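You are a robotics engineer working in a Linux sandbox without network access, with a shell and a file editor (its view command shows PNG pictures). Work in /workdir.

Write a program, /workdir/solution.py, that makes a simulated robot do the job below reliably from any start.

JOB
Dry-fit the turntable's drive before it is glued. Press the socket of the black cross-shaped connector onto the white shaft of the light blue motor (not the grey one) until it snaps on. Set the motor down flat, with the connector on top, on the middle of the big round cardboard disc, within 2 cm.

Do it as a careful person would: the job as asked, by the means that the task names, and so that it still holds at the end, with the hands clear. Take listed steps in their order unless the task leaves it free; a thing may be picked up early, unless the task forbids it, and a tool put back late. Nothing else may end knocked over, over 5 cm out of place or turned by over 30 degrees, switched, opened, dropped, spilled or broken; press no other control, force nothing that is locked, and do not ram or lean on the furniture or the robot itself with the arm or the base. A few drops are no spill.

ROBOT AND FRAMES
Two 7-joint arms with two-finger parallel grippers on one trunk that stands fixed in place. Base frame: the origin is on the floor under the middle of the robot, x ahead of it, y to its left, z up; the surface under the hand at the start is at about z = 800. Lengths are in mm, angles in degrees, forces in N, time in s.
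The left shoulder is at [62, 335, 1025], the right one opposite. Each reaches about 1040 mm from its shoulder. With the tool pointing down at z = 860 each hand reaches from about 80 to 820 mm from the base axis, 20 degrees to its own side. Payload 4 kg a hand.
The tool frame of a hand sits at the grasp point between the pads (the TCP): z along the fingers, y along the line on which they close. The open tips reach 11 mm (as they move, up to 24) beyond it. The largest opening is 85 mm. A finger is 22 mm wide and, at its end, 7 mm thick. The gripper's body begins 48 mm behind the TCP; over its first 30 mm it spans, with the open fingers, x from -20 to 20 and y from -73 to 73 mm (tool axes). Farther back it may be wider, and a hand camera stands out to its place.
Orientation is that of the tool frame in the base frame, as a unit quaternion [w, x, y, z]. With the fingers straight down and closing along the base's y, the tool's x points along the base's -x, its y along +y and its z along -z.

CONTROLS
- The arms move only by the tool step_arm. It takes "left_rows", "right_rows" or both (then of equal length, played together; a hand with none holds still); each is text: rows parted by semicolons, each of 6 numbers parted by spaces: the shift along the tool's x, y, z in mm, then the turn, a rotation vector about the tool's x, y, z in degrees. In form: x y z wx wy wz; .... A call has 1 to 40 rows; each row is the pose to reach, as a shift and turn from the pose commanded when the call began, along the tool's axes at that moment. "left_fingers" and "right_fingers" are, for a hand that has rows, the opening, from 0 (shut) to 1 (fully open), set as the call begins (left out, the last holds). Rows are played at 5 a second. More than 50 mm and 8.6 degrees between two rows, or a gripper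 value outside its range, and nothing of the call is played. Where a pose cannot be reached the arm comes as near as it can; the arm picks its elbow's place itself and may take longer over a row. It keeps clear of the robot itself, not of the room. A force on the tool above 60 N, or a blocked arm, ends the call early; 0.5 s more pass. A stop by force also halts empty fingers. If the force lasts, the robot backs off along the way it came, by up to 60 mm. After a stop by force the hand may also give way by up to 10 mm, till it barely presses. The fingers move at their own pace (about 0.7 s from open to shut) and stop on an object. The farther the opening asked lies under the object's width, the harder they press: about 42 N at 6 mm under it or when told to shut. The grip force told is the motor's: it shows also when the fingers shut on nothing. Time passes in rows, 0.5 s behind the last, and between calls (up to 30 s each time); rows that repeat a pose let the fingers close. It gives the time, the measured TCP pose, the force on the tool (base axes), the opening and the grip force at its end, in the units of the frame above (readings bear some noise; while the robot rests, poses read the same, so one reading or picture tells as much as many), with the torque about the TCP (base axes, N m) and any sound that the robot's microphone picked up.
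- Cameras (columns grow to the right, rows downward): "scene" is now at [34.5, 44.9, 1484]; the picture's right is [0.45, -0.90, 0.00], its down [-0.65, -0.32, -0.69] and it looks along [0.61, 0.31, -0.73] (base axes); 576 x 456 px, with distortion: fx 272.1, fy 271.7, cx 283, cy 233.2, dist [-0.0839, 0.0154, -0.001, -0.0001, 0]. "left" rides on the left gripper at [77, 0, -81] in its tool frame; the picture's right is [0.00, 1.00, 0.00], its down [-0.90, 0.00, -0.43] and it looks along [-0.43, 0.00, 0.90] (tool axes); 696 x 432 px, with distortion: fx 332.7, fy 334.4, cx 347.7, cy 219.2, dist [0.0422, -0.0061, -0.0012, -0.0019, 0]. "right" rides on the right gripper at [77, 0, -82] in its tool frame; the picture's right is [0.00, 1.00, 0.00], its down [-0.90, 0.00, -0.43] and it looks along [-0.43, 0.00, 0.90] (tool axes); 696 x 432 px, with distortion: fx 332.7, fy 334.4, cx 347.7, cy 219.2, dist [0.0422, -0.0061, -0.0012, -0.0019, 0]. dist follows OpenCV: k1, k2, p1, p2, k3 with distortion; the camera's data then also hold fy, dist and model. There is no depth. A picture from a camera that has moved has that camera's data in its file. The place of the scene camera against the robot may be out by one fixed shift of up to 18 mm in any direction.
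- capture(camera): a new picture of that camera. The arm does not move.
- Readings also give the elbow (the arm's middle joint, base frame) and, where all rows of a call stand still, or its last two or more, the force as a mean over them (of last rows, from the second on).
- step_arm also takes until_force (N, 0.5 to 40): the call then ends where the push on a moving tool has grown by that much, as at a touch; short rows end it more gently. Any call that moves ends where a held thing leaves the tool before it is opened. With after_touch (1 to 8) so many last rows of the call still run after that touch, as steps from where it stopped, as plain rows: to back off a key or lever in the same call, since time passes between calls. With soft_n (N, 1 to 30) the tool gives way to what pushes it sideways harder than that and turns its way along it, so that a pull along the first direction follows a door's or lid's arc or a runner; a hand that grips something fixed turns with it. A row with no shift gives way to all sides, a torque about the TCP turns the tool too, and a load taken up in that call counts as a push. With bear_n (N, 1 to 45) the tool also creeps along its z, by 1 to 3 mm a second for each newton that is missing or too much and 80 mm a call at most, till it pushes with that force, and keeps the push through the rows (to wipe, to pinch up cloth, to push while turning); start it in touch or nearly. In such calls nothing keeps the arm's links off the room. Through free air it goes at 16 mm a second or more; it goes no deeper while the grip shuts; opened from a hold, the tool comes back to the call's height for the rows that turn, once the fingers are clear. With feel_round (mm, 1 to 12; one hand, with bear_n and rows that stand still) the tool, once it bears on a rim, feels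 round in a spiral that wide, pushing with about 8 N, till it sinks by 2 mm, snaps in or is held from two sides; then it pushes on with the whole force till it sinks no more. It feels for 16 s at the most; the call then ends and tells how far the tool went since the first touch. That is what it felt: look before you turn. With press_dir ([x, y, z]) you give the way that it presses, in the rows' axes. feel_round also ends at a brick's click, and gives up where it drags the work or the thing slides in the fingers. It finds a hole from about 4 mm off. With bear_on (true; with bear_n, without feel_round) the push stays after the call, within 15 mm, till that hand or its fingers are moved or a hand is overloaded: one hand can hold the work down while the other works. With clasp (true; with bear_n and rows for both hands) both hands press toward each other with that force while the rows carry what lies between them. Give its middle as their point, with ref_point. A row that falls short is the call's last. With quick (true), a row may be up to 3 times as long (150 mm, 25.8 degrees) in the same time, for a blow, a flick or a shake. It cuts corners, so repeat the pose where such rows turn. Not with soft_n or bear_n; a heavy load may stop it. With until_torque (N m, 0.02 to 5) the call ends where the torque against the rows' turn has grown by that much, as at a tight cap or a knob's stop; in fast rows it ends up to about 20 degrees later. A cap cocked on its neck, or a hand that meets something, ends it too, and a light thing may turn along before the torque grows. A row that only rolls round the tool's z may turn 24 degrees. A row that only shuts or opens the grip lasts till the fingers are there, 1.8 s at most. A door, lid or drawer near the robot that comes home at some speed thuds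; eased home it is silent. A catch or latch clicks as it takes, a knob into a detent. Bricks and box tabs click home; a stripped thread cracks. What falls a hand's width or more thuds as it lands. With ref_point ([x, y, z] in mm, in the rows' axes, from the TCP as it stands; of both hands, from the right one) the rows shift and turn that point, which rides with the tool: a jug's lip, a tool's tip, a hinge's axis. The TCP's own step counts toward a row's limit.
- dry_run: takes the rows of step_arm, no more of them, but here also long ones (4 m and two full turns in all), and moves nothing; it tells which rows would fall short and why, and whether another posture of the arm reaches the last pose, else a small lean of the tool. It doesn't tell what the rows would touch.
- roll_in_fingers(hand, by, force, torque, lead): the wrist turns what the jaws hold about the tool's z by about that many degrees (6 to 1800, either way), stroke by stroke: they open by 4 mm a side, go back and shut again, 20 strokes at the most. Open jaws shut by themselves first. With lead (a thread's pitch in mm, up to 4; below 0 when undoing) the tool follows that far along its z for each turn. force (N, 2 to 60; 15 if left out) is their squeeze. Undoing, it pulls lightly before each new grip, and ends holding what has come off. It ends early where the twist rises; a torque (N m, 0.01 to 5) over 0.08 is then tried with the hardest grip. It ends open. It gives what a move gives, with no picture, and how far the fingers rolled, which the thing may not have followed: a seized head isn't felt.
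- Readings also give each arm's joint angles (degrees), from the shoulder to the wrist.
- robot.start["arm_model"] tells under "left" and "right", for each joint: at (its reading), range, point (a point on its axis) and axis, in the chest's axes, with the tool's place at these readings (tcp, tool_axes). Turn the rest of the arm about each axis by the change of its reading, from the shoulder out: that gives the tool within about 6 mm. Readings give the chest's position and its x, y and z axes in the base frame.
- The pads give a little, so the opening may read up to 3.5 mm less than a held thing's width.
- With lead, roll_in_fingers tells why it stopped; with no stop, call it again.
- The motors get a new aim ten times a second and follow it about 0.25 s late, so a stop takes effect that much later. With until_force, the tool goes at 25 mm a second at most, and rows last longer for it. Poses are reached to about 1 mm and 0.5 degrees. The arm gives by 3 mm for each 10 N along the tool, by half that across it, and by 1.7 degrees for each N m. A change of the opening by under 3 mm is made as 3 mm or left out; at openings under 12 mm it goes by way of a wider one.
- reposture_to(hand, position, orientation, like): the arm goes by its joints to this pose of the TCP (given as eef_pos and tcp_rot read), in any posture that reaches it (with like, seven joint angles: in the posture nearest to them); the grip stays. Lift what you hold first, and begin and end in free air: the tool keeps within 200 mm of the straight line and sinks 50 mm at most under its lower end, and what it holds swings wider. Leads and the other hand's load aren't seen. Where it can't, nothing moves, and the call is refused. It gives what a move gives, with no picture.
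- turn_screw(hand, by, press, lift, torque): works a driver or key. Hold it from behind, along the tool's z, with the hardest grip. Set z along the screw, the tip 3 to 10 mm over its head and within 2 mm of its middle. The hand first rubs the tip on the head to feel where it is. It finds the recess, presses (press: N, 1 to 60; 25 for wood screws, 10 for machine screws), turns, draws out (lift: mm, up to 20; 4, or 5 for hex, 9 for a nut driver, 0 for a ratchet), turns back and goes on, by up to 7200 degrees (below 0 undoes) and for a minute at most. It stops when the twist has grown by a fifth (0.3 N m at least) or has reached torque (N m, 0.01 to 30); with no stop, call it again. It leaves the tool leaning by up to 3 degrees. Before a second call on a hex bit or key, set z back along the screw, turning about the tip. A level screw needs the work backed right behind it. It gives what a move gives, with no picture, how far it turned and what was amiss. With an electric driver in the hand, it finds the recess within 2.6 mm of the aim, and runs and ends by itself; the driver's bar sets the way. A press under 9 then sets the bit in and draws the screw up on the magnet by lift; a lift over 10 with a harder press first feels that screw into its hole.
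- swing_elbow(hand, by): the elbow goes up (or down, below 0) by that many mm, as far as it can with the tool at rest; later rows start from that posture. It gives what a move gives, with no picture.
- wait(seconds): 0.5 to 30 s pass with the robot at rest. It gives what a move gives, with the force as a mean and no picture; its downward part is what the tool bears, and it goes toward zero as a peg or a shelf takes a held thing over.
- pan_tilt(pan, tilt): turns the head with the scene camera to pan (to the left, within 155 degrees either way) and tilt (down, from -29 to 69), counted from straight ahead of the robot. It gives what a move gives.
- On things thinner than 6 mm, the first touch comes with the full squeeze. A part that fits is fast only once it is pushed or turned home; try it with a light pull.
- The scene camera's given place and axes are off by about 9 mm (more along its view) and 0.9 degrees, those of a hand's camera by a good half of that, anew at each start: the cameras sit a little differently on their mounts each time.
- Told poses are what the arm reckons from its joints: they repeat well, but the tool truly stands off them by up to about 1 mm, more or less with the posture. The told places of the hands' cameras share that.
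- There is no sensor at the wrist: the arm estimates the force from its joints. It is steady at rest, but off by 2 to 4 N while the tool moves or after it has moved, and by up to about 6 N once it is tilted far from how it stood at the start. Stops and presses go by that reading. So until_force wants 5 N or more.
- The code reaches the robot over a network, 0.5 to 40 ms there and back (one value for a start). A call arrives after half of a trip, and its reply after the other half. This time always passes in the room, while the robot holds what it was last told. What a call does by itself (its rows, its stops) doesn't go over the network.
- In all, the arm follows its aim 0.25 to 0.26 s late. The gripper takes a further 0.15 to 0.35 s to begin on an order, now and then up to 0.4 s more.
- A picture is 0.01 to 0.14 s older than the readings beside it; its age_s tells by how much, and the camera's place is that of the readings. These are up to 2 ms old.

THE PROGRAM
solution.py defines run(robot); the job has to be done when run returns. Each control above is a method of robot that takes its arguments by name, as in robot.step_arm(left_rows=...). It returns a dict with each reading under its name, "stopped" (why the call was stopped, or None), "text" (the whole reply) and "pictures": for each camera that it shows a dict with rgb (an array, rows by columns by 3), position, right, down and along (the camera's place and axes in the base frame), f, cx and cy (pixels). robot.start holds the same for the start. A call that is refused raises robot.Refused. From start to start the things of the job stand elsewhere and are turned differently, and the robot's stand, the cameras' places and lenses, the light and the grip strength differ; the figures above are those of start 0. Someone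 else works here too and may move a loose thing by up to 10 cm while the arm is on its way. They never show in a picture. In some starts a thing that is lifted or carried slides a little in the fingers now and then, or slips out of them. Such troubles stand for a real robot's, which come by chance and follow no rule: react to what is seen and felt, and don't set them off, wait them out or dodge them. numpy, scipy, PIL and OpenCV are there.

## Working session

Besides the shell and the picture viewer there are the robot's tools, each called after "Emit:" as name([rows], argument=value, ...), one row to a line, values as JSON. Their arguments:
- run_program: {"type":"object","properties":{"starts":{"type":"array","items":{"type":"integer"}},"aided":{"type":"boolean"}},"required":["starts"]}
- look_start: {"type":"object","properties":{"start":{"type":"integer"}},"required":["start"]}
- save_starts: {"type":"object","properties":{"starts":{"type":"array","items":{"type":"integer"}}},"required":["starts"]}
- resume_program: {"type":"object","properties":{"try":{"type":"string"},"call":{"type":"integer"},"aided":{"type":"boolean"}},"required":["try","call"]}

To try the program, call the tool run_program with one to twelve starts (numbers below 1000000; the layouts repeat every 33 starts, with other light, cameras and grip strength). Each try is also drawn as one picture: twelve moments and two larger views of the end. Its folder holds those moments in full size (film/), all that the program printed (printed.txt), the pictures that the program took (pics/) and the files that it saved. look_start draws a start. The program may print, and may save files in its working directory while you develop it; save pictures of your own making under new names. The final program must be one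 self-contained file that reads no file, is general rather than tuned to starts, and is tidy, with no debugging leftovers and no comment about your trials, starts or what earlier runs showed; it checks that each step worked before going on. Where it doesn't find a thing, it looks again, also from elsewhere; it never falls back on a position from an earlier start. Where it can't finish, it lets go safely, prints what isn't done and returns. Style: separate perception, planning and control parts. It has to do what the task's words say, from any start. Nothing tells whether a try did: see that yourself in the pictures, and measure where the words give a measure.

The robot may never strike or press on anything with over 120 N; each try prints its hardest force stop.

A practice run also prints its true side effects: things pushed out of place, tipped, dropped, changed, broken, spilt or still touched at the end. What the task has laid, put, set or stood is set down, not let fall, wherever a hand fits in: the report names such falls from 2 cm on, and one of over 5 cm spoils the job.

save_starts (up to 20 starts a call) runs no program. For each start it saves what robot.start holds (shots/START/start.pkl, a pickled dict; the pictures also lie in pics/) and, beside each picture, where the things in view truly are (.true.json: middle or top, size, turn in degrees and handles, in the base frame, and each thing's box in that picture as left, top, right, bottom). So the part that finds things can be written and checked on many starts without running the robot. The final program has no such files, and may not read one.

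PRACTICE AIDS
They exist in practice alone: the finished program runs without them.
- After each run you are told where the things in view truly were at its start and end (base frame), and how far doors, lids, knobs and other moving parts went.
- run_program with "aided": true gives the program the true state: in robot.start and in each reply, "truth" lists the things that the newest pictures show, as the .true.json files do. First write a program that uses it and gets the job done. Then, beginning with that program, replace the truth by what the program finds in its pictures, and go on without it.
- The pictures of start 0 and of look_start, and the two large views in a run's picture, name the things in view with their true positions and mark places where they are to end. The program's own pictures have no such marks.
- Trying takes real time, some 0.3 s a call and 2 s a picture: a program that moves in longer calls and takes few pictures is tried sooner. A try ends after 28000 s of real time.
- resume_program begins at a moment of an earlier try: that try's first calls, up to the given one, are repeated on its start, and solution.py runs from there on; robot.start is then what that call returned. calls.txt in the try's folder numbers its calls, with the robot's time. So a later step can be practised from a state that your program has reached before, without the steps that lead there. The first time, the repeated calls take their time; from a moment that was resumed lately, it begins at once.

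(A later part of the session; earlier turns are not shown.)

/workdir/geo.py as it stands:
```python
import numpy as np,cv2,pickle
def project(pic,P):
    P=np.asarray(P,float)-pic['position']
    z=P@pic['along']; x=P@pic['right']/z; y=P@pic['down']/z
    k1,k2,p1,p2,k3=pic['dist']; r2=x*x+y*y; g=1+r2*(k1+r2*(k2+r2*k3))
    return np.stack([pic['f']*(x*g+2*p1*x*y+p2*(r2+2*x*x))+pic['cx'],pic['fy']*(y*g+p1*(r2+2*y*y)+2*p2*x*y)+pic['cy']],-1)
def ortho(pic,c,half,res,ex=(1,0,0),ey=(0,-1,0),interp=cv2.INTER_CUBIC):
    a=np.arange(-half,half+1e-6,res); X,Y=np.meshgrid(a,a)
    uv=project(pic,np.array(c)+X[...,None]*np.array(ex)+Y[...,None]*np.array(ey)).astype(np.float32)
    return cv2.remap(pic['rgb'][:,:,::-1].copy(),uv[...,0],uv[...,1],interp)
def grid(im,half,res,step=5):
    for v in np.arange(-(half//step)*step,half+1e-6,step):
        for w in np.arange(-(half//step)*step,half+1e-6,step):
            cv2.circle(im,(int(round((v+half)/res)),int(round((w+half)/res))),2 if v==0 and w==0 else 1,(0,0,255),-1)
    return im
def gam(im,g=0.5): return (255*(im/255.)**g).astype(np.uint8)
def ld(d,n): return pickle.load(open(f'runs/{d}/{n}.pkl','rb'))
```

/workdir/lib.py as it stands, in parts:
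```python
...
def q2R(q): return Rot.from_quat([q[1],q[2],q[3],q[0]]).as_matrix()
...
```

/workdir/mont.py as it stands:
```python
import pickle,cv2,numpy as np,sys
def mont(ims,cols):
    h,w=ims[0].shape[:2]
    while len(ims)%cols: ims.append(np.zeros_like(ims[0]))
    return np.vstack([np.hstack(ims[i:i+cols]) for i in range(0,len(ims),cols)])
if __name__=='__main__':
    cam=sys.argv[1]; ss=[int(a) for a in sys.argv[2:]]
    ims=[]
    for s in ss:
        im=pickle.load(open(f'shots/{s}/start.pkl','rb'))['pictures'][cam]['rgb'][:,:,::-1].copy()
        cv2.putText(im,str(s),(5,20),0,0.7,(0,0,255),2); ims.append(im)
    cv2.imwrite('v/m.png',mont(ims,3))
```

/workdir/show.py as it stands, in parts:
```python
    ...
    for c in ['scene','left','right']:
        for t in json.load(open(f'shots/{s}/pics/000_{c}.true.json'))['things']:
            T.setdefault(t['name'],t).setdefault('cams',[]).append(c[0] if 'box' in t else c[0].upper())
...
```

Emit:
run_program(starts=[28], aided=true)

```text
start 28: the program ran to its end; ended at 60 s after 44 calls; force stops 0; side effects: none; picture: runs/006_start28/film.png
truly, at the start (base frame, mm): blue motor shaft middle [488.0, -5.0, 830.0], turned to 0.0 degrees (shut 0.0, open 360.0); blue turntable motor middle [466.0, -8.0, 812.0], turned -173.0 degrees; cardboard disc middle top [800.0, 0.0, 804.0], turned -90.0 degrees; black cross connector middle [546.0, -98.0, 807.0], turned -90.0 degrees; big cardboard offcut middle [695.0, 319.0, 802.0], turned -88.0 degrees; super glue tube middle [699.0, -298.0, 805.0], turned 118.0 degrees; super glue tube cap middle [726.0, -284.0, 806.0], turned 118.0 degrees
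truly, at the end (base frame, mm): blue motor shaft middle [823.0, 11.0, 834.0], turned to 0.0 degrees (shut 0.0, open 360.0); blue turntable motor middle [803.0, 2.0, 816.0], turned -156.0 degrees; cardboard disc middle top [800.0, 0.0, 804.0], turned -90.0 degrees; cardboard disc middle [799.0, 1.0, 804.0], turned -90.0 degrees; black cross connector middle [825.0, 12.0, 837.0], turned -145.0 degrees; super glue tube cap middle [726.0, -284.0, 806.0], turned 118.0 degrees; super glue tube middle [699.0, -298.0, 805.0], turned 118.0 degrees; middle black plastic scrap middle [835.0, -288.0, 801.0], turned -115.0 degrees; long black plastic scrap middle [905.0, -292.0, 801.0], turned -28.0 degrees; small hardboard platter middle [1070.0, 20.0, 808.0], turned -90.0 degrees; black test lead middle [914.0, -343.0, 803.0]; grey spare motor middle [1038.0, 166.0, 812.0], turned -150.0 degrees; big cardboard offcut middle [695.0, 319.0, 802.0], turned -88.0 degrees; black test probe middle [916.0, -361.0, 806.0], turned 177.0 degrees; pencil middle [725.0, -425.0, 804.0], turned -76.0 degrees; motor lead connector middle [715.0, 616.0, 805.0], turned -32.0 degrees
truly, parts that move: blue motor shaft turns from 0 (shut) to 360 (open) degrees: 0 at the start, 0 to 0 on the way, 0 at the end; dial turns from 0 (shut) to 355 (open) degrees: 0 at the start, 0 to 0 on the way, 0 at the end
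] F [-0.7, -0.9, -0.2] op 51.1 0.0 j [ 77  26  32 123  50  11 -86]  
go [439.59 -17.61 826.  ] 12.0 35 t 49.0 at [440.  -17.4 825.6] h 11.8 z [32.18  6.43] F [-0.7, -1.2, 0.4] op 51.1 0.0 j [ 86  41  47 126  47  -8 -91]  
t 50.4 at [439.8 -17.2 826.1] h 11.8 z [32.14  6.83] F [-0.1, -1.6, 0.4] op 26.6 42.7 j [ 86  42  47 127  47  -8 -91]  
   TRUTH [('blue moto', [496.0, -6.0, 830.0], None, None, 0.0, None), ('blue turn', [474.0, -10.0, 812.0], -168.0, 0, None, [800.0, 825.0]), ('black cro', [498.0, -6.0, 833.0], -157.0, 0, None, [826.0, 840.0])]
go [439.59 -17.61 846.  ] 12.0 35 t 51.2 at [439.7 -17.3 845.4] h 11.7 z [32.08  6.58] F [-1.5, -1.4, -1.4] op 26.6 42.6 j [ 85  37  44 126  48  -3 -90]  
   TRUTH [('blue moto', [496.0, -6.0, 850.0], None, None, 0.0, None), ('blue turn', [474.0, -10.0, 832.0], -168.0, 0, None, [820.0, 844.0]), ('black cro', [498.0, -6.0, 853.0], -157.0, 0, None, [845.0, 860.0])]
go [770.86 -13.23 846.  ] 24.414701347079227 35 t 54.3 at [769.8 -10.9 847.9] h 24.9 z [29.89 13.67] F [-1.9, -1.5, -2.1] op 26.6 43.2 j [ 10  58 -30  69  52  29 -34]  
   TRUTH [('blue moto', [821.0, 13.0, 852.0], None, None, 0.0, None), ('blue turn', [802.0, 4.0, 834.0], -155.0, 0, None, [821.0, 846.0]), ('black cro', [823.0, 13.0, 854.0], -144.0, 0, None, [847.0, 861.0])]
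go [770.86 -13.23 819.  ] 24.414701347079227 35 t 56.8 at [771.1 -11.6 830.5] h 24.3 z [30.11 13.72] F [-1.8, -2.5, -0.7] op 26.6 42.8 j [ 11  59 -28  70  52  26 -36] stopped in row 9 (right hand): the force on the tool changed by as much as was asked; the commanded pose now lies on the row's line, as far along as the tool got {'stopped in row 9 (right hand)': "the force on the tool changed by as much as was asked; the commanded pose now lies on the row's line, as far along as the tool got"}
   TRUTH [('blue moto', [823.0, 11.0, 834.0], None, None, 0.0, None), ('blue turn', [803.0, 2.0, 816.0], -156.0, 0, None, [804.0, 829.0]), ('black cro', [825.0, 12.0, 837.0], -145.0, 0, None, [830.0, 844.0])]
t 58.7 at [771.3 -12.9 829.6] h 24.3 z [30.11 13.72] F [-0.7, -2.5, -0.3] op 51.1 0.0 j [ 10  59 -28  70  52  26 -36]  
go [734.88 -29.43 879.6 ] 24.414701347079227 35 t 59.8 at [735.3 -29.1 879.8] h 24.7 z [29.74 13.48] F [-0.8, -2.2, -0.6] op 51.1 0.1 j [  8  51 -30  78  50  28 -36]  
   TRUTH [('blue moto', [823.0, 11.0, 834.0], None, None, 0.0, None), ('blue turn', [803.0, 2.0, 816.0], -156.0, 0, None, [804.0, 829.0]), ('black cro', [825.0, 12.0, 837.0], -145.0, 0, None, [830.0, 844.0])]
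```

```bash
cd /workdir; cut -c1-420 runs/006_start28/printed.txt | sed 's/ j \[[^]]*\]//; s/None, //g' | head -34
```

```text
heading right 180.0 181.11252035365436 180.0
heading left 180.0 -181.17773399740133 -180.0
go [ 400.  500. 1050.] 30 0 t 6.0 at [ 399.7  500.5 1050.8] h 30.2 z [ 0.06 -0.22] F [-0.3, 0.9, -0.5] op 85.1 0.1  
go [546. -98. 880.] 47.0 0 t 9.9 at [546.2 -98.2 879.9] h 47.0 z [-0.26  0.01] F [-2.3, 1.1, -0.9] op 51.1 0.1  
go [546. -98. 826.] 47.0 0 t 10.8 at [545.9 -97.4 826.3] h 47.2 z [0.36 0.03] F [-1.5, -0.5, -0.1] op 51.1 0.0  
t 12.2 at [545.7 -97.4 826. ] h 47.2 z [0.36 0.03] F [-1.5, -0.2, -0.3] op 29.6 42.7  
go [546. -98. 872.] 47.0 0 t 13.3 at [546.6 -98.7 872.5] h 46.7 z [-0.26  0.01] F [-0.1, -1.1, -0.8] op 29.6 42.8  
go [488.  -5. 872.] -36.0 0 t 16.0 at [487.9  -4.2 871.4] h -35.9 z [ 0.22 -0.07] F [-0.5, -1.8, -2.4] op 29.6 43.1  
   TRUTH [('blue moto', [488.0, -5.0, 830.0], 0.0, None), ('blue turn', [466.0, -8.0, 812.0], -173.0, 0, [800.0, 825.0]), ('black cro', [490.0, -5.0, 852.0], -172.0, 0, [845.0, 859.0])]
go [488.  -5. 845.] -36.0 0 t 18.2 at [487.3  -4.9 860.6] h -35.7 z [ 0.22 -0.07] F [-2.8, -1.3, -1.4] op 29.6 42.7 stopped in row 8 (right hand): the force on the tool changed by as much as was asked; the commanded pose now lies on the row's line, as far along as the tool got {'stopped in row 8 (right hand)': "the force on the tool changed by as much as was asked; the commanded pose n
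   TRUTH [('blue moto', [488.0, -5.0, 831.0], 0.0, None), ('blue turn', [466.0, -8.0, 813.0], -173.0, 1, [800.0, 825.0]), ('black cro', [490.0, -6.0, 842.0], -172.0, 0, [835.0, 849.0])]
t 35.4 at [485.7  -8.7 856.2] h -36.0 z [0.51 0.08] F [3.7, -3.0, 7.3] op 29.2 43.0  {'the right tool went since the first touch': [-2.2, -4.2, -3.1]}
_opening: 29.2
right_grip_force: 43.0
right_joint angles: [37.7, 40.4, 1.1, 84.4, -0.6, 54.7, -72.5]
right_elbow: [278.9, -167.2, 1344.9]
right joints allow a turn about the tool's z of: [140.0, -290.0]
the right tool went since the first touch: [-2.2, -4.2, -3.1]
chest position: [-0.1, -0.0, 1024.9]
chest axes: [[1.0, 0.0, 0.0001], [0.0, 1.0, 0.0], [-0.0001, 0.0, 1.0]]
head pan, tilt: [2.3, 44.4]
   TRUTH [('blue moto', [487.0, -9.0, 830.0], 0.0, None), ('blue turn', [465.0, -12.0, 812.0], -172.0, 0, [800.0, 825.0]), ('black cro', [488.0, -9.0, 837.0], -172.0, 1, [830.0, 844.0])]
t 37.9 at [486.5  -8.3 844.3] h -36.0 z [0.72 0.37] F [-7.6, -10.4, 44.8] op 29.2 42.4  {'heard': 'snap'}
   TRUTH [('blue moto', [487.0, -8.0, 830.0], 0.0, None), ('blue turn', [465.0, -12.0, 812.0], -172.0, 0, [800.0, 825.0]), ('black cro', [489.0, -9.0, 833.0], -172.0, 1, [825.0, 840.0])]
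go [486.5  -8.3 856.3] -36.0 0 t 39.3 at [486.7  -8.2 844.3] h -36.2 z [ 0.22 -0.07] F [-2.2, -5.2, 25.1] op 29.2 42.5  
   TRUTH [('blue moto', [487.0, -8.0, 830.0], -0.0, None), ('blue turn', [465.0, -12.0, 812.0], -172.0, 0, [800.0, 825.0]), ('black cro', [489.0, -9.0, 833.0], -173.0, 0, [826.0, 840.0])]
go [486.7  -8.2 849.3] -20.61846101298397 0 t 40.3 at [487.   -7.3 844.5] h -20.6 z [-0.2   0.15] F [1.1, -2.0, 15.8] op 29.2 42.9  
   TRUTH [('blue moto', [488.0, -7.0, 830.0], 0.0, None), ('blue turn', [466.0, -12.0, 812.0], -168.0, 0, [800.0, 825.0]), ('black cro', [489.0, -7.0, 833.0], -157.0, 1, [825.0, 840.0])]
go [487.   -7.3 814.5] -20.61846101298397 0 t 41.4 at [487.   -7.2 844.5] h -20.4 z [-0.05  0.36] F [1.1, 0.3, -0.1] op 29.2 42.7 stopped in row 3 (right hand): the force on the tool changed by as much as was asked; the commanded pose now lies on the row's line, as far along as the tool got {'stopped in row 3 (right hand)': "the force on the tool changed by as much as was asked; the co
   TRUTH [('blue moto', [487.0, -7.0, 830.0], 0.0, None), ('blue turn', [466.0, -12.0, 812.0], -168.0, 0, [800.0, 825.0]), ('black cro', [489.0, -7.0, 833.0], -157.0, 1, [826.0, 840.0])]
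t 42.8 at [487.   -7.2 844.5] h -20.4 z [-0.07  0.25] F [1.2, 0.6, -0.3] op 51.1 0.1  
go [487.   -7.2 904.5] -20.61846101298397 0 t 43.7 at [487.1  -7.  903.9] h -20.4 z [-0.05  0.36] F [-0.6, -0.4, -1.5] op 51.1 0.0  
   TRUTH [('blue moto', [488.0, -7.0, 830.0], 0.0, None), ('blue turn', [466.0, -12.0, 812.0], -168.0, 0, [800.0, 825.0]), ('black cro', [489.0, -7.0, 833.0], -157.0, 1, [826.0, 840.0])]
go [439.59 -17.61 896.  ] 12.0 35 t 45.7 at [439.7 -18.  896.5] h 11.8 z [32.08  6.53] F [-0.7, -0.9, -0.2] op 51.1 0.0  
```

```bash
cd /workdir
cat > offcal.py <<'E'
from geo import *
from lib import q2R,Rot
from scipy.optimize import least_squares
def corr(v,m):
    R=q2R(v['rot']) if v['rot'] is not None else None
    p=dict(v['pic']); A=np.stack([p['right'],p['down'],p['along']],1)
    A2=A@Rot.from_rotvec(m[3:6],degrees=True).as_matrix()
    p['position']=p['position']+A@m[:3]; p['right'],p['down'],p['along']=A2.T
    if len(m)>7: p['f']*=1+m[7]/100; p['fy']*=1+m[7]/100
    if len(m)>8: p['cx']+=m[8]; p['cy']+=m[9]
    return p
def back(p,uv,z):
    K=np.array([[p['f'],0,p['cx']],[0,p['fy'],p['cy']],[0,0,1]])
    n=cv2.undistortPoints(uv.reshape(-1,1,2).astype(float),K,p['dist']).reshape(-1,2)
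    d=n[:,:1]*p['right']+n[:,1:]*p['down']+p['along']
    return p['position']+d*((z-p['position'][2])/d[:,2:])
def calib(V,c,nf=7):
    m=np.zeros(nf); half=150; res=0.5
    for it in range(3):
        O=[]
        for v in V:
            p=corr(v,m); rgb=p['rgb'].astype(np.float32)
            ok=(rgb[...,1]>1.4*rgb[...,0])&(rgb[...,1]>1.05*rgb[...,2]); ok=cv2.erode(cv2.medianBlur(ok.astype(np.uint8),5),np.ones((9,9)))
            q=dict(p); q['rgb']=np.dstack([ok.astype(np.float32),np.log(rgb[...,0]+10),np.log(rgb[...,1]+10)])
            o=ortho(q,[c[0],c[1],800+m[6]],half,res,interp=cv2.INTER_LINEAR)
            g=o[...,1]-o[...,0]*0.8; g=cv2.GaussianBlur(g,(0,0),1.5)-cv2.GaussianBlur(g,(0,0),5)
            O.append((g,cv2.erode((o[...,2]>0.99).astype(np.uint8),np.ones((15,15))),p))
        M=[]; s=24 if it==0 else 5; w=24
        for i in range(len(V)):
            for j in range(i+1,len(V)):
                a=[];b=[]
                for y in range(w+s,600-w-s,36):
                    for x in range(w+s,600-w-s,36):
                        if not(O[i][1][y-w:y+w,x-w:x+w].all() and O[j][1][y-w:y+w,x-w:x+w].all()): continue
                        r=cv2.matchTemplate(O[j][0][y-w-s:y+w+s,x-w-s:x+w+s],O[i][0][y-w:y+w,x-w:x+w],cv2.TM_CCOEFF_NORMED)
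                        _,mx,_,(u,v_)=cv2.minMaxLoc(r)
                        if mx<0.75 or min(u,v_)==0 or max(u,v_)==2*s: continue
                        du=(r[v_,u-1]-r[v_,u+1])/2/(r[v_,u-1]+r[v_,u+1]-2*mx); dv=(r[v_-1,u]-r[v_+1,u])/2/(r[v_-1,u]+r[v_+1,u]-2*mx)
                        W=lambda x,y:[c[0]+x*res-half,c[1]-(y*res-half),800+m[6]]
                        a.append(W(x,y)); b.append(W(x+u+du-s,y+v_+dv-s))
                if a: M.append((i,j,project(O[i][2],a),project(O[j][2],b)))
        def f(m):
            P=[corr(v,m) for v in V]
            return np.concatenate([(back(P[i],a,800+m[6])-back(P[j],b,800+m[6]))[:,:2].ravel() for i,j,a,b in M])
        r=least_squares(f,m,loss='cauchy',f_scale=1 if it==0 else 0.3); m=r.x
        print(len(r.fun)//2,np.round(m,2),'med',np.median(abs(r.fun)).round(3))
    return m
if __name__=='__main__':
    out={}
    for k,c in (('c',(546,-148)),('m',(494,151))):
        V=[ld('005_start4',k+str(i)) for i in range(13)]
        out[k]=calib(V,c); calib(V,c,10)
    pickle.dump(out,open('cal5.pkl','wb'))
E
time python3 offcal.py
```

```text
1292 [ 1.37  0.07  7.59  0.24 -0.17 -0.05 -0.31] med 0.154
1160 [ 1.42  0.06  7.46  0.22 -0.18 -0.04 -0.28] med 0.139
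1160 [ 1.43  0.05  7.46  0.22 -0.18 -0.04 -0.28] med 0.138
1292 [ 1.37  0.06  7.6   0.31 -0.18 -0.05 -0.29 -0.09 -0.13 -0.53] med 0.157
1156 [ 1.43  0.04  7.53  0.29 -0.2  -0.04 -0.26 -0.12 -0.13 -0.5 ] med 0.139
1156 [ 1.44  0.04  7.52  0.29 -0.2  -0.04 -0.26 -0.11 -0.13 -0.5 ] med 0.141
1417 [-5.39  1.19  2.99  0.01 -0.23 -0.36 -0.55] med 0.176
1586 [-5.44  1.21  3.04  0.02 -0.23 -0.37 -0.53] med 0.161
1590 [-5.44  1.21  3.04  0.02 -0.23 -0.37 -0.53] med 0.162
1417 [-5.43  1.14  2.85  0.05 -0.26 -0.36 -0.55  0.08 -0.23 -0.36] med 0.174
1586 [-5.46  1.15  3.02  0.08 -0.23 -0.37 -0.51 -0.01 -0.08 -0.54] med 0.162
1594 [-5.46  1.15  3.02  0.08 -0.23 -0.37 -0.51 -0.01 -0.07 -0.51] med 0.161
real	0m11.676s
user	0m13.353s
sys	0m0.980s
```

```bash
cd /workdir; python3 - <<'E'
from offcal import *
from mont import mont
cal=pickle.load(open('cal5.pkl','rb'))
def lab(im,half,res,step=10):
    grid(im,half,res,5)
    for v in range(-40,41,step):
        cv2.putText(im,str(v),(int((v+half)/res)-8,12),0,0.4,(0,255,255)); cv2.putText(im,str(-v),(0,int((v+half)/res)+4),0,0.4,(0,255,255))
    return im
P=[corr(ld('005_start4','m%d'%i),cal['m']) for i in range(13)]
a=np.radians(29); ex=np.array([np.cos(a),np.sin(a),0]); ey=np.array([-np.sin(a),np.cos(a),0])
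c=np.array([494,151,799.5])+13*ex
ims=[]
def avg(P,c,ex,ey,res=0.1,half=45): return np.mean([ortho(p,c,half,res,ex,-ey).astype(float) for p in P],0).astype(np.uint8)
ims.append(lab(avg([P[i] for i in(9,10,12)],c+[0,0,20],ex,ey),45,0.1))
C=[corr(ld('005_start4','c%d'%i),cal['c']) for i in range(13)]
ims.append(lab(gam(avg([C[i] for i in(10,11,12)],np.array([545,-150,813.2]),np.array([0,-1,0]),np.array([1,0,0])),0.7),45,0.1))
cv2.imwrite('v/m.png',mont(ims,2))
# height sweep by photo-consistency of the gradient
def sweep(P,c,ex,ey,box,zs):
    out=[]
    for z in zs:
        G=[]
        for p in P:
            o=ortho(p,c+[0,0,z]+box[0]*ex+box[1]*ey,box[2],0.2,ex,-ey).astype(np.float32)
            g=np.sqrt((cv2.Sobel(o,-1,1,0)**2+cv2.Sobel(o,-1,0,1)**2).sum(-1))**0.5; G.append((g-g.mean())/g.std())
        out.append(np.mean(G,0).var())
    return zs[np.argmax(out)].round(2),np.round(max(out),2)
zs=np.arange(5,38,0.25)
for n,b in dict(ear=(0,30,5),ear2=(0,-30,5),rivet=(0,0,3),rim=(-16,-17,4),term1=(19,0,2),term1b=(21,14,2),term2=(35,10,2),term2b=(32,-11,2),pin=(41,5,2)).items(): print(n,sweep([P[i] for i in (2,3,4,5,6,9,10,12)],c,ex,ey,b,zs))
print('shaft',sweep([P[i] for i in (2,3,4,5,6,9,10,12)],c,ex,ey,(-13,0,4),np.arange(28,38,.25)))
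print('collar',sweep([P[i] for i in (2,3,4,5,6,9,10,12)],c,ex,ey,(-13,0,6),np.arange(15,28,.25)))
for b in ((0,33,7),(0,-33,7),(33,0,7),(-33,0,7)): print('cross',sweep([C[i] for i in (2,3,4,5,6,10,11,12)],np.array([545,-150,799.7]),np.array([0,-1,0]),np.array([1,0,0]),b,np.arange(8,16,.1)))
E
```

```text
ear (np.float64(20.0), np.float32(0.75))
ear2 (np.float64(20.0), np.float32(0.81))
rivet (np.float64(20.0), np.float32(0.59))
rim (np.float64(20.25), np.float32(0.76))
term1 (np.float64(20.0), np.float32(0.93))
term1b (np.float64(20.0), np.float32(0.86))
term2 (np.float64(19.5), np.float32(0.55))
term2b (np.float64(19.0), np.float32(0.87))
pin (np.float64(18.5), np.float32(0.72))
shaft (np.float64(36.0), np.float32(0.6))
collar (np.float64(20.25), np.float32(0.29))
cross (np.float64(13.2), np.float32(0.77))
cross (np.float64(13.4), np.float32(0.75))
cross (np.float64(13.4), np.float32(0.72))
cross (np.float64(13.6), np.float32(0.7))
```

View /workdir/v/m.png

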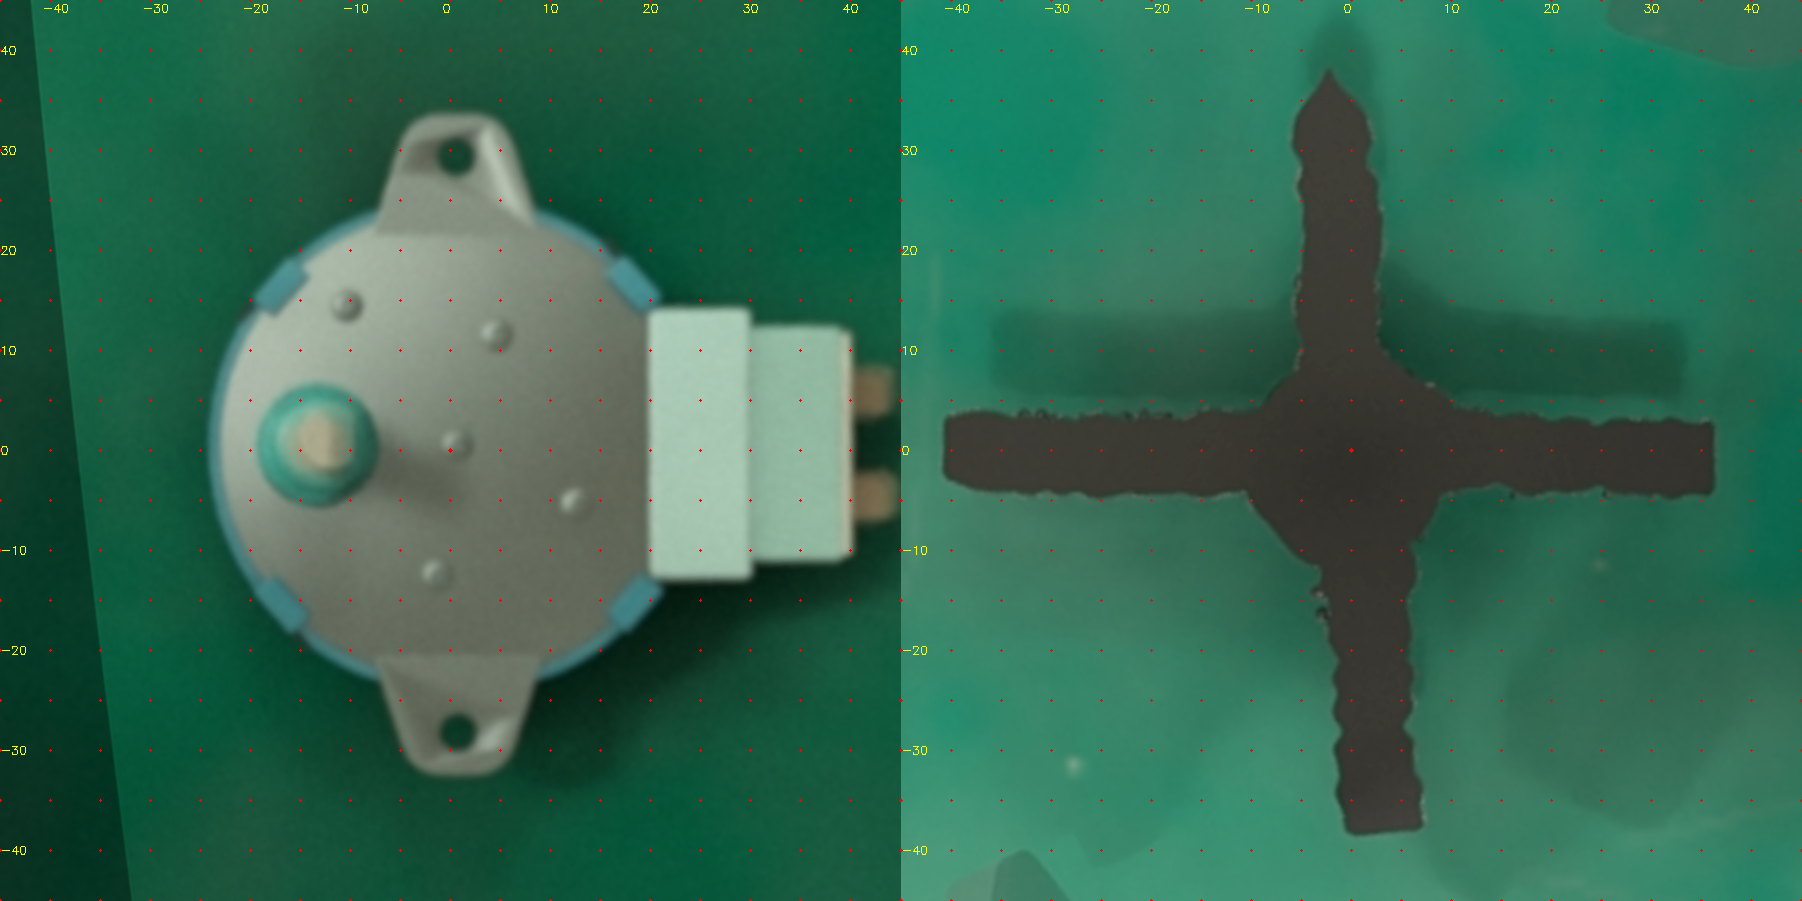

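```bash
cd /workdir; mkdir -p src
cat > src/a_geometry.py <<'E'
"""Press the cross connector onto the blue motor and set the motor on the disc.

Parts: geometry, models, perception, planning, control and the job itself.
Lengths are in mm, angles in degrees and forces in N, in the base frame.
"""
from dataclasses import dataclass

import cv2
import numpy as np
from scipy.optimize import least_squares
from scipy.spatial.transform import Rotation

# =============================================================================
# Geometry
# =============================================================================

UP = np.array([0.0, 0.0, 1.0])


def wrap(angle):
    return (angle + 180.0) % 360.0 - 180.0


def direction(angle):
    """Level unit vector with the given azimuth."""
    return np.array([np.cos(np.radians(angle)), np.sin(np.radians(angle)), 0.0])


def azimuth(vector):
    return float(np.degrees(np.arctan2(vector[1], vector[0])))


def turn(vector):
    return Rotation.from_rotvec(vector, degrees=True).as_matrix()


def at_height(point, z):
    return np.array([point[0], point[1], z], float)


def level_distance(a, b):
    return float(np.hypot(a[0] - b[0], a[1] - b[1]))


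def arc(radius, start, end, centre=(0.0, 0.0)):
    angles = np.radians(np.linspace(start, end, int(abs(end - start) / 10) + 2))
    return np.c_[np.cos(angles), np.sin(angles)] * radius + centre


def box(xs, ys, zs):
    return np.array([(x, y, z) for x in xs for y in ys for z in zs], float)


@dataclass
class Pose:
    """A rigid frame: the columns of `axes` are its axes."""
    origin: np.ndarray
    axes: np.ndarray

    @staticmethod
    def level(origin, yaw):
        return Pose(np.array(origin, float), turn(UP * yaw))

    def __call__(self, points):
        return np.asarray(points, float) @ self.axes.T + self.origin

    def __matmul__(self, other):
        return Pose(self(other.origin), self.axes @ other.axes)

    def inverse(self):
        return Pose(-self.origin @ self.axes, self.axes.T)

    def nudged(self, change):
        """Shifted by change[:3] and turned on the spot by change[3:]."""
        return Pose(self.origin + change[:3], turn(change[3:6]) @ self.axes)

    @property
    def yaw(self):
        return azimuth(self.axes[:, 0])

    @property
    def tilt(self):
        return float(np.degrees(np.arccos(np.clip(self.axes[2, 2], -1, 1))))


E
cat > src/b_models.py <<'E'
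# =============================================================================
# Models of the parts and of the gripper
# =============================================================================
# A part's frame lies in its foot, with z up. The flats of the D-shaped shaft
# and of the socket both face +x, so the two fit when their yaws are equal.

TABLE_Z = 800.0
DISC_RADIUS = 165.0
DISC_TOP = TABLE_Z + 4.0

MOTOR_RADIUS = 24.8
MOTOR_HEIGHT = 20.0
SHAFT_TOP = np.array([-14.0, 0.0, 36.0])
SEAT = np.array([-14.0, 0.0, 26.0])
CROSS_HEIGHT = 13.4


@dataclass
class Shape:
    """The top face of a part, and edge points with normals that leave it."""
    name: str
    outline: np.ndarray
    points: np.ndarray
    normals: np.ndarray
    walls: np.ndarray

    @staticmethod
    def build(name, top, outline, edges):
        """Edges are (counter-clockwise path, height, depth of the wall under it)."""
        points, normals, walls = [], [], []
        for path, z, wall in edges:
            path = np.array(path, float)
            run = np.r_[0, np.cumsum(np.linalg.norm(np.diff(path, axis=0), axis=1))]
            marks = np.linspace(0, run[-1], int(run[-1] / 1.5) + 2)
            ends = np.c_[np.interp(marks, run, path[:, 0]), np.interp(marks, run, path[:, 1])]
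            for a, b in zip(ends, ends[1:]):
                points.append(at_height((a + b) / 2, z))
                normals.append(direction(azimuth(b - a) - 90))
                walls.append(wall)
        outline = np.array([at_height(corner, top) for corner in outline])
        return Shape(name, outline, np.array(points), np.array(normals), np.array(walls))

    @property
    def top(self):
        return self.outline[0, 2]


def motor_shape():
    def mirrored(path):
        return np.array(path, float)[::-1] * (1, -1)

    ear = [(7.2, 24.0), (5.6, 30.0), (4.3, 32.2), (2.5, 33.1),
           (-2.5, 33.1), (-4.3, 32.2), (-5.6, 30.0), (-7.2, 24.0)]
    block = [(39.5, 11.8), (29.5, 11.8), (29.5, 13.6)]
    half = np.vstack([block, arc(24, 35, 72), ear, arc(24, 108, 180)])
    edges = [(ear, MOTOR_HEIGHT, 0.8),
             (arc(23.7, 54, 69), MOTOR_HEIGHT, 0),
             (arc(23.7, 111, 126), MOTOR_HEIGHT, 0),
             (arc(23.7, 148, 180), MOTOR_HEIGHT, 0),
             ([(39.5, 0.0), (39.5, 11.0)], 19.0, 15),
             ([(38.5, 11.8), (31.0, 11.8)], 19.0, 15),
             ([(29.0, 13.6), (22.0, 13.6)], MOTOR_HEIGHT, 18),
             (arc(6.0, 180, 0, SEAT[:2]), MOTOR_HEIGHT + 0.4, 0)]
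    edges += [(mirrored(path), z, wall) for path, z, wall in edges]
    return Shape.build("motor", MOTOR_HEIGHT, np.vstack([half, mirrored(half)]), edges)


def cross_shape():
    arms = [
        [(9.1, -4.3), (15, -3.6), (20, -4.3), (36.3, -4.2),
         (36.2, 2.8), (25, 2.7), (20, 3.4), (9.8, 4.1)],
        [(2.7, 10.7), (3.1, 20), (2.5, 26), (1.2, 34.3), (-2.2, 38),
         (-5.3, 33.5), (-5.7, 31), (-4.7, 23), (-5.2, 15), (-5.2, 8.2)],
        [(-9, 4.2), (-20, 3.5), (-30, 3.3), (-37, 3.9), (-40.6, 3),
         (-40.6, -2.7), (-37, -3.9), (-23, -4.5), (-10.5, -4.2)],
        [(-5.6, -10.4), (-3.2, -11.7), (-1.3, -21), (-1.4, -32), (-0.3, -38.4),
         (7.2, -37.7), (5.8, -29), (5.8, -20), (6.2, -9.5)]]
    edges = [(arm, CROSS_HEIGHT, 1.3) for arm in arms]
    return Shape.build("connector", CROSS_HEIGHT, np.vstack(arms), edges)


MOTOR = motor_shape()
CROSS = cross_shape()


def tip_length(opening):
    """How far the fingertips reach beyond the TCP at this opening."""
    return float(np.interp(opening, [0, 30, 50, 70, 85], [24.0, 23.5, 21.5, 17.0, 11.0]))


def finger_boxes(opening):
    """Boxes in the tool frame that enclose the fingers, with a margin."""
    tip, inner = tip_length(opening), opening / 2
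    boxes = []
    for side in (-1, 1):
        boxes.append(box((-13, 13), (side * (inner - 2), side * (inner + 10)), (tip - 40, tip + 2)))
        boxes.append(box((-10, 10), (side * inner, side * (inner + 18)), (tip - 45, tip - 5)))
        boxes.append(box((-18, 18), (side * (inner - 2), side * 75), (-60, tip - 38)))
    return boxes


E
cat > src/c_perception.py <<'E'
# =============================================================================
# Perception
# =============================================================================

LOOSE = np.array([15, 15, 8, 1.5, 1.5, 15.0])
RESTING = np.array([15, 15, 0.7, 0.5, 0.5, 15.0])
FREE = np.array([8, 8, 8, 12, 12, 12.0])
MOUNT_SPREAD = np.array([4, 4, 6, 0.5, 0.5, 0.5])


def sample(image, pixels, outside=0.0):
    pixels = np.clip(pixels, -1e4, 1e4).astype(np.float32)
    return cv2.remap(image, pixels[..., 0], pixels[..., 1], cv2.INTER_LINEAR,
                     borderValue=(outside,) * 3)


def plane_grid(centre, half, step):
    """Points of a level square; rows run along y and columns along x."""
    marks = np.arange(-round(half / step), round(half / step) + 1) * step
    x, y = np.meshgrid(marks, marks)
    return np.dstack([x, y, np.zeros_like(x)]) + centre


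class View:
    """A picture with its camera; `mount` corrects the camera's told pose."""

    def __init__(self, picture, mount=np.zeros(6)):
        self.rgb = np.asarray(picture["rgb"], np.float32)
        axes = np.stack([picture["right"], picture["down"], picture["along"]], axis=1)
        self.told = Pose(np.array(picture["position"], float), axes)
        self.focal = np.array([picture["f"], picture.get("fy", picture["f"])])
        self.middle = np.array([picture["cx"], picture["cy"]])
        self.distortion = np.array(picture.get("dist", np.zeros(5)), float)
        self.clear = np.ones(self.rgb.shape[:2], np.float32)
        self.remount(mount)

    def remount(self, mount):
        self.camera = self.told @ Pose(mount[:3], turn(mount[3:]))

    def project(self, points):
        local = (np.asarray(points, float) - self.camera.origin) @ self.camera.axes
        depth = np.maximum(local[..., 2], 1.0)
        x, y = np.clip(local[..., 0] / depth, -2, 2), np.clip(local[..., 1] / depth, -2, 2)
        k1, k2, p1, p2, k3 = self.distortion
        r2 = np.minimum(x * x + y * y, 3.0)
        gain = 1 + r2 * (k1 + r2 * (k2 + r2 * k3))
        u = x * gain + 2 * p1 * x * y + p2 * (r2 + 2 * x * x)
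        v = y * gain + 2 * p2 * x * y + p1 * (r2 + 2 * y * y)
        return np.stack([u, v], axis=-1) * self.focal + self.middle

    def pixels_per_mm(self, point):
        return self.focal[0] / np.linalg.norm(point - self.camera.origin)

    def hide(self, corners, margin=0):
        """Mark what lies behind a convex body as not to be seen."""
        hull = cv2.convexHull(np.round(self.project(corners)).astype(np.int32))
        cv2.fillConvexPoly(self.clear, hull, 0.0)
        cv2.polylines(self.clear, [hull], True, 0.0, 2 * margin + 1)

    def sees(self, points):
        pixels = self.project(points)
        seen = sample(self.clear, pixels if pixels.ndim == 3 else pixels[None]) > 0.99
        return seen.reshape(pixels.shape[:-1])

    def colours(self, points):
        """The colours at those of the points that are in sight."""
        points = points.reshape(-1, 3)
        return sample(self.rgb, self.project(points)[None])[0][self.sees(points)]

    def tint(self, centre, half):
        """Per pixel: 1 for the colour of the surface round `centre`, 0 for any grey."""
        colours = self.colours(plane_grid(centre, half, half / 20))
        if len(colours) < 20:
            colours = self.rgb[::8, ::8].reshape(-1, 3)
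        hue = np.median(colours / (colours.mean(axis=1, keepdims=True) + 1), axis=0)
        hue -= hue.mean()
        smooth = cv2.GaussianBlur(self.rgb, (0, 0), 0.7)
        excess = smooth @ hue / max(hue @ hue, 1e-3)
        return (excess / (smooth.mean(axis=2) + 3)).astype(np.float32)


@dataclass
class Sighting:
    """A shape fitted in one view, with the edge points that were matched."""
    pose: Pose
    quality: float
    seen: float
    view: View
    points: np.ndarray
    pixels: np.ndarray
    normals: np.ndarray

    def misfit(self, pose):
        return np.sum((self.view.project(pose(self.points)) - self.pixels) * self.normals, axis=1)


def match_edges(view, tint, shape, pose, reach):
    """Find the picture's edge within `reach` mm of each visible edge point."""
    facing = np.sum((pose.inverse()(view.camera.origin) - shape.points) * shape.normals, axis=1) > 0
    points = shape.points - np.outer(shape.walls * facing, UP)
    usable = ~(facing & (shape.walls > 3))
    visible = usable & view.sees(pose(points))
    for side in (-1.5, 1.5):
        visible &= view.sees(pose(points + side * shape.normals))
    points, outward = points[visible], shape.normals[visible]
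    if len(points) < 12:
        return Sighting(pose, 0.0, 0.0, view, points[:0], np.zeros((0, 2)), np.zeros((0, 2)))

    pixels = view.project(pose(points))
    along = view.project(pose(points + np.cross(UP, outward))) - pixels
    normals = along[:, ::-1] * (1, -1) / (np.linalg.norm(along, axis=1, keepdims=True) + 1e-9)
    out = view.project(pose(points + outward)) - pixels
    normals *= np.sign(np.sum(normals * out, axis=1, keepdims=True))

    scale = view.pixels_per_mm(pose.origin)
    span = max(reach * scale, 2.0)
    offsets = np.arange(-np.ceil(span) - 3, np.ceil(span) + 3.1, 0.5)
    lines = pixels[:, None] + offsets[:, None] * normals[:, None]
    profile = sample(tint, lines)
    capped = np.clip(profile, 0.0, 0.75)
    rise = np.roll(capped, -3, axis=1) - np.roll(capped, 3, axis=1)
    best = np.argmax(rise * np.where(abs(offsets) <= span, 1 - 0.5 * (offsets / span) ** 2, 0), 1)

    rows = np.arange(len(points))
    near = np.clip(best[:, None] + np.arange(-4, 5), 0, len(offsets) - 1)
    linear = (profile - 0.3) * sample(view.rgb, lines).mean(axis=2)
    slope = np.maximum(np.gradient(linear, axis=1)[rows[:, None], near], 1e-3) ** 2
    shift = np.sum(slope * offsets[near], axis=1) / slope.sum(axis=1)

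    found = rise[rows, best] > 0.12
    quality = np.mean(found & (abs(shift) < max(1.0, 0.45 * scale)))
    pixels = pixels + shift[:, None] * normals
    return Sighting(pose, float(quality), visible.sum() / usable.sum(), view,
                    points[found], pixels[found], normals[found])


def softened(misfit, scale):
    """Residuals whose squares grow only slowly for outliers."""
    return np.sign(misfit) * scale * np.sqrt(np.log1p((misfit / scale) ** 2))


def fit_shape(view, tint, shape, guess, spread, reaches=(5.0, 3.0, 1.5, 1.0)):
    """Draw a shape onto the picture's edges; `spread` is the guess's uncertainty."""
    change = np.zeros(6)
    for reach in reaches:
        match = match_edges(view, tint, shape, guess.nudged(change), reach)
        if len(match.points) < 12:
            break
        change = least_squares(
            lambda c: np.r_[softened(match.misfit(guess.nudged(c)), 0.7 * reach), c / spread],
            change, max_nfev=12).x
    return match_edges(view, tint, shape, guess.nudged(change), 1.0)


def propose(view, tint, shape, centre, half, count):
    """The likeliest level poses of a shape that stands within `half` of `centre`."""
    step, margin = 2.0, 54
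    grid = plane_grid(centre + UP * shape.top, half + margin, step)
    grey = np.clip((0.7 - sample(tint, view.project(grid))) / 0.45, 0, 1)
    grey = np.where(view.sees(grid), grey, 0.35).astype(np.float32)
    pad = round(margin / step)
    best = np.full(np.array(grey.shape) - 2 * pad, -1.0, np.float32)
    yaws = np.zeros_like(best)
    for yaw in range(0, 90, 6) if shape is CROSS else range(0, 360, 10):
        face = np.zeros((2 * pad + 1,) * 2, np.float32)
        corners = Pose.level((0, 0, 0), yaw)(shape.outline)[:, :2] / step + pad
        cv2.fillPoly(face, [np.round(corners * 16).astype(np.int32)], 1.0, shift=4)
        rim = cv2.dilate(face, cv2.getStructuringElement(cv2.MORPH_ELLIPSE, (11, 11))) - face
        score = cv2.matchTemplate(grey, face / face.sum() - rim / rim.sum(), cv2.TM_CCORR)
        yaws[score > best] = yaw
        best = np.maximum(best, score)
    proposals = []
    for _ in range(count):
        _, score, _, (column, row) = cv2.minMaxLoc(best)
        if score < 0.25:
            break
        place = at_height(grid[row + pad, column + pad], centre[2])
        proposals.append((score, Pose.level(place, yaws[row, column])))
        cv2.circle(best, (column, row), round(35 / step), -1.0, -1)
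    return proposals


def find_shape(view, shape, centre, half, spread):
    """The best fit of a shape that stands within `half` of `centre`, or None."""
    tint = view.tint(centre, max(half, 90))
    turns = (0, 90, 180, 270) if shape is CROSS else (0, -12, 12)
    for _, guess in propose(view, tint, shape, centre, half, 3):
        fits = [fit_shape(view, tint, shape, Pose.level(guess.origin, guess.yaw + extra), spread)
                for extra in turns]
        best = max(fits, key=lambda fit: fit.quality)
        if DEBUG: print('   fits', shape.name, round(_, 2), [round(f.quality, 2) for f in fits], round(best.seen, 2))
        if best.quality > 0.65 and best.seen > 0.6:
            return best
    return None


def solve_mount(sightings):
    """The camera's mounting error, from views of one part at rest.

    Returns it with the part's pose and the worst view's median misfit in pixels.
    """
    def misfits(values):
        for sighting in sightings:
            sighting.view.remount(values[:6])
        return [sighting.misfit(guess.nudged(values[6:])) for sighting in sightings]

    last = sightings[-1].pose
    guess = Pose.level(at_height(last.origin, TABLE_Z), last.yaw)
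    spread = np.r_[MOUNT_SPREAD, RESTING]
    values = np.zeros(12)
    for scale in (10.0, 0.7):
        values = least_squares(
            lambda v: np.r_[softened(np.concatenate(misfits(v)), scale), 3 * v / spread], values).x
    worst = max(np.median(abs(misfit)) for misfit in misfits(values))
    return values[:6], guess.nudged(values[6:]), worst


E
cat > dev.py <<'E'
import glob,json,pickle,numpy as np,cv2
np.set_printoptions(precision=2,suppress=True,linewidth=160)
DEBUG=False
for f in sorted(glob.glob('/workdir/src/[a-f]_*.py')): exec(compile(open(f).read(),f,'exec'))
from mont import mont
def ld(d,n): return pickle.load(open(f'runs/{d}/{n}.pkl','rb'))
CAM=Pose(np.array([77,0,-81.5]),np.array([[0,1,0],[-.9023,0,-.4311],[-.4311,0,.9023]]).T)
def hview(pic,opening=85,mount=None):
    v=View(pic,np.zeros(6) if mount is None else mount); v.tool=v.told@CAM.inverse()
    for b in finger_boxes(opening): v.hide(v.tool(b),18 if mount is None else 0)
    return v
def lpic(path):
    p=json.load(open(path.replace('.png','.json'))); p['rgb']=cv2.imread(path)[:,:,::-1].copy(); return p
def draw(s,shape,size=330,half=55):
    v=s.view; c=v.project(s.pose([0,0,shape.top])); r=half*v.pixels_per_mm(s.pose.origin); k=size/(2*r)
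    M=np.array([[k,0,size/2-k*c[0]],[0,k,size/2-k*c[1]]])
    im=(255*(v.rgb[:,:,::-1]/255)**0.7); im[v.clear<.5,0]+=60
    im=np.clip(cv2.warpAffine(im,M,(size,size),flags=cv2.INTER_CUBIC),0,255).astype(np.uint8)
    for p in v.project(s.pose(shape.points)): cv2.circle(im,tuple(np.round(M@[*p,1]).astype(int)),1,(0,0,255),-1)
    for p in s.pixels: cv2.circle(im,tuple(np.round(M@[*p,1]).astype(int)),0,(0,255,255),-1)
    cv2.putText(im,'%.2f %.2f'%(s.quality,s.seen),(3,14),0,0.5,(255,255,255)); return im
def truths(s):
    T={}
    for c in ['scene','left','right']:
        for t in json.load(open(f'shots/{s}/pics/000_{c}.true.json'))['things']: T.setdefault(t['name'],t)
    return T
E
cat > t1.py <<'E'
from dev import *
import dev,time
cal=pickle.load(open('cal5.pkl','rb')); ims=[]
for k,sh,c in (('c',CROSS,[555,-140,800]),('m',MOTOR,[500,150,800])):
    S=[]
    dev.DEBUG=True
    for i in range(13):
        s=find_shape(hview(ld('005_start4',k+str(i))['pic']),sh,np.array(c,float),60,LOOSE); S.append(s)
        if s and i in(0,2,4,6,11): ims.append(draw(s,sh))
    dev.DEBUG=False
    print('ref',cal[k])
    for idx in (range(13),(0,2,4,6),(0,3,4,5),(0,2,4,6,11),(0,3,5,11)):
        m,p,w=solve_mount([S[i] for i in idx if S[i]]); print(m,p.origin,round(p.yaw,2),round(p.tilt,2),round(w,2))
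    for i in range(13):
        s=find_shape(hview(ld('005_start4',k+str(i))['pic'],85,cal[k][:6]),sh,np.array(c,float),60,FREE)
        if s: print(i,s.pose.origin,'%.2f %.2f q %.2f'%(s.pose.yaw,s.pose.tilt,s.quality))
cv2.imwrite('v/m.png',mont(ims,5))
E
time python3 t1.py
```

```text
   fits connector 0.71 [0.51, 0.71, 0.47, 0.99] 1.0
   fits connector 0.7 [0.54, 0.68, 0.47, 0.99] 1.0
   fits connector 0.64 [0.7, 0.62, 0.6, 0.91] 0.88
   fits connector 0.71 [0.67, 0.55, 0.52, 0.9] 0.99
   fits connector 0.67 [0.65, 0.59, 0.56, 0.91] 0.94
   fits connector 0.64 [0.67, 0.68, 0.66, 0.89] 0.89
   fits connector 0.69 [0.57, 0.58, 0.68, 0.93] 0.98
   fits connector 0.62 [0.43, 0.51, 0.43, 0.92] 0.82
   fits connector 0.65 [0.37, 0.47, 0.32, 0.89] 0.87
   fits connector 0.62 [0.48, 0.48, 0.29, 0.85] 0.83
   fits connector 0.69 [0.26, 0.5, 0.3, 0.9] 0.96
   fits connector 0.7 [0.22, 0.53, 0.31, 0.93] 0.98
   fits connector 0.69 [0.35, 0.5, 0.37, 0.92] 0.98
ref [ 1.43  0.05  7.46  0.22 -0.18 -0.04 -0.28]
[ 1.37 -0.1   7.48  0.17 -0.16 -0.01] [ 544.97 -149.91  800.17] -90.02 0.1 0.64
[ 1.11 -0.43  6.83  0.1  -0.04 -0.04] [ 544.93 -150.07  800.09] -89.94 0.05 0.53
[ 1.07 -0.61  6.95  0.07 -0.08 -0.05] [ 544.91 -149.81  800.09] -89.94 0.12 0.49
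[ 1.61 -0.19  7.01  0.15 -0.2   0.23] [ 544.93 -150.01  800.24] -90.24 0.05 0.51
[ 1.4  -0.28  7.05  0.15 -0.19  0.09] [ 544.92 -149.74  800.23] -90.11 0.11 0.48
0 [ 544.67 -149.91  799.83] -90.02 0.32 q 0.99
1 [ 544.8 -150.2  800. ] -90.02 0.76 q 0.99
2 [ 545.   -149.81  799.68] -89.97 0.25 q 0.92
3 [ 544.6  -149.62  799.91] -90.07 0.27 q 0.91
4 [ 544.41 -150.32  799.6 ] -89.94 0.18 q 0.91
5 [ 544.93 -150.27  799.68] -90.03 0.34 q 0.90
6 [ 545.2  -150.    799.85] -89.90 0.18 q 0.94
7 [ 544.82 -149.85  800.45] -90.04 1.26 q 0.91
8 [ 545.06 -149.93  800.19] -89.88 0.19 q 0.88
9 [ 544.86 -149.92  799.85] -89.93 0.66 q 0.87
10 [ 545.01 -149.91  800.35] -89.95 0.22 q 0.90
11 [ 544.83 -149.9   800.25] -89.95 0.33 q 0.94
12 [ 545.07 -149.95  800.52] -90.00 0.14 q 0.92
   fits motor 0.85 [0.87, 0.87, 0.88] 1.0
   fits motor 0.89 [0.91, 0.91, 0.91] 1.0
   fits motor 0.86 [0.95, 0.95, 0.95] 1.0
   fits motor 0.8 [0.94, 0.95, 0.94] 0.88
   fits motor 0.83 [0.82, 0.82, 0.82] 1.0
   fits motor 0.85 [0.88, 0.88, 0.88] 1.0
   fits motor 0.78 [0.85, 0.86, 0.86] 0.96
   fits motor 0.73 [0.95, 0.95, 0.95] 0.73
   fits motor 0.64 [1.0, 1.0, 1.0] 0.64
   fits motor 0.9 [0.94, 0.94, 0.94] 1.0
   fits motor 0.88 [0.98, 0.98, 0.98] 0.89
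   fits motor 0.9 [0.9, 0.9, 0.9] 1.0
   fits motor 0.9 [0.93, 0.93, 0.94] 1.0
ref [-5.44  1.21  3.04  0.02 -0.23 -0.37 -0.53]
[-5.37  0.93  3.37 -0.09 -0.24 -0.38] [505.61 158.08 799.8 ] 29.22 0.1 0.65
[-5.18  1.85  3.79  0.16 -0.25 -0.01] [505.42 157.92 800.03] 28.76 0.03 0.37
[-4.99  1.84  3.49  0.19 -0.26  0.  ] [505.52 157.75 800.03] 28.78 0.09 0.46
[-5.41  1.71  4.07  0.14 -0.17 -0.09] [505.38 157.93 799.83] 28.89 0.02 0.42
[-5.27  1.73  3.8   0.19 -0.17 -0.13] [505.5  157.76 799.73] 29.01 0.05 0.41
0 [507.05 157.1  803.41] 29.24 1.95 q 0.88
1 [505.73 157.93 801.18] 29.02 2.40 q 0.91
2 [505.21 157.66 800.26] 29.14 0.46 q 0.95
3 [505.99 156.75 801.07] 29.03 0.74 q 0.95
4 [506.4  157.37 801.43] 29.21 1.48 q 0.82
5 [505.51 158.14 800.05] 29.22 0.83 q 0.87
6 [505.01 159.26 801.36] 29.27 0.97 q 0.87
7 [504.82 158.56 801.61] 29.14 2.59 q 0.96
8 [505.65 157.05 801.74] 29.46 3.23 q 1.00
9 [505.98 158.08 799.96] 29.12 0.83 q 0.94
10 [505.04 158.21 801.01] 29.21 1.49 q 0.95
11 [505.31 158.23 801.52] 29.25 1.16 q 0.90
12 [505.32 158.17 801.18] 29.24 0.54 q 0.93
real	0m7.106s
user	0m7.562s
sys	0m0.308s
```

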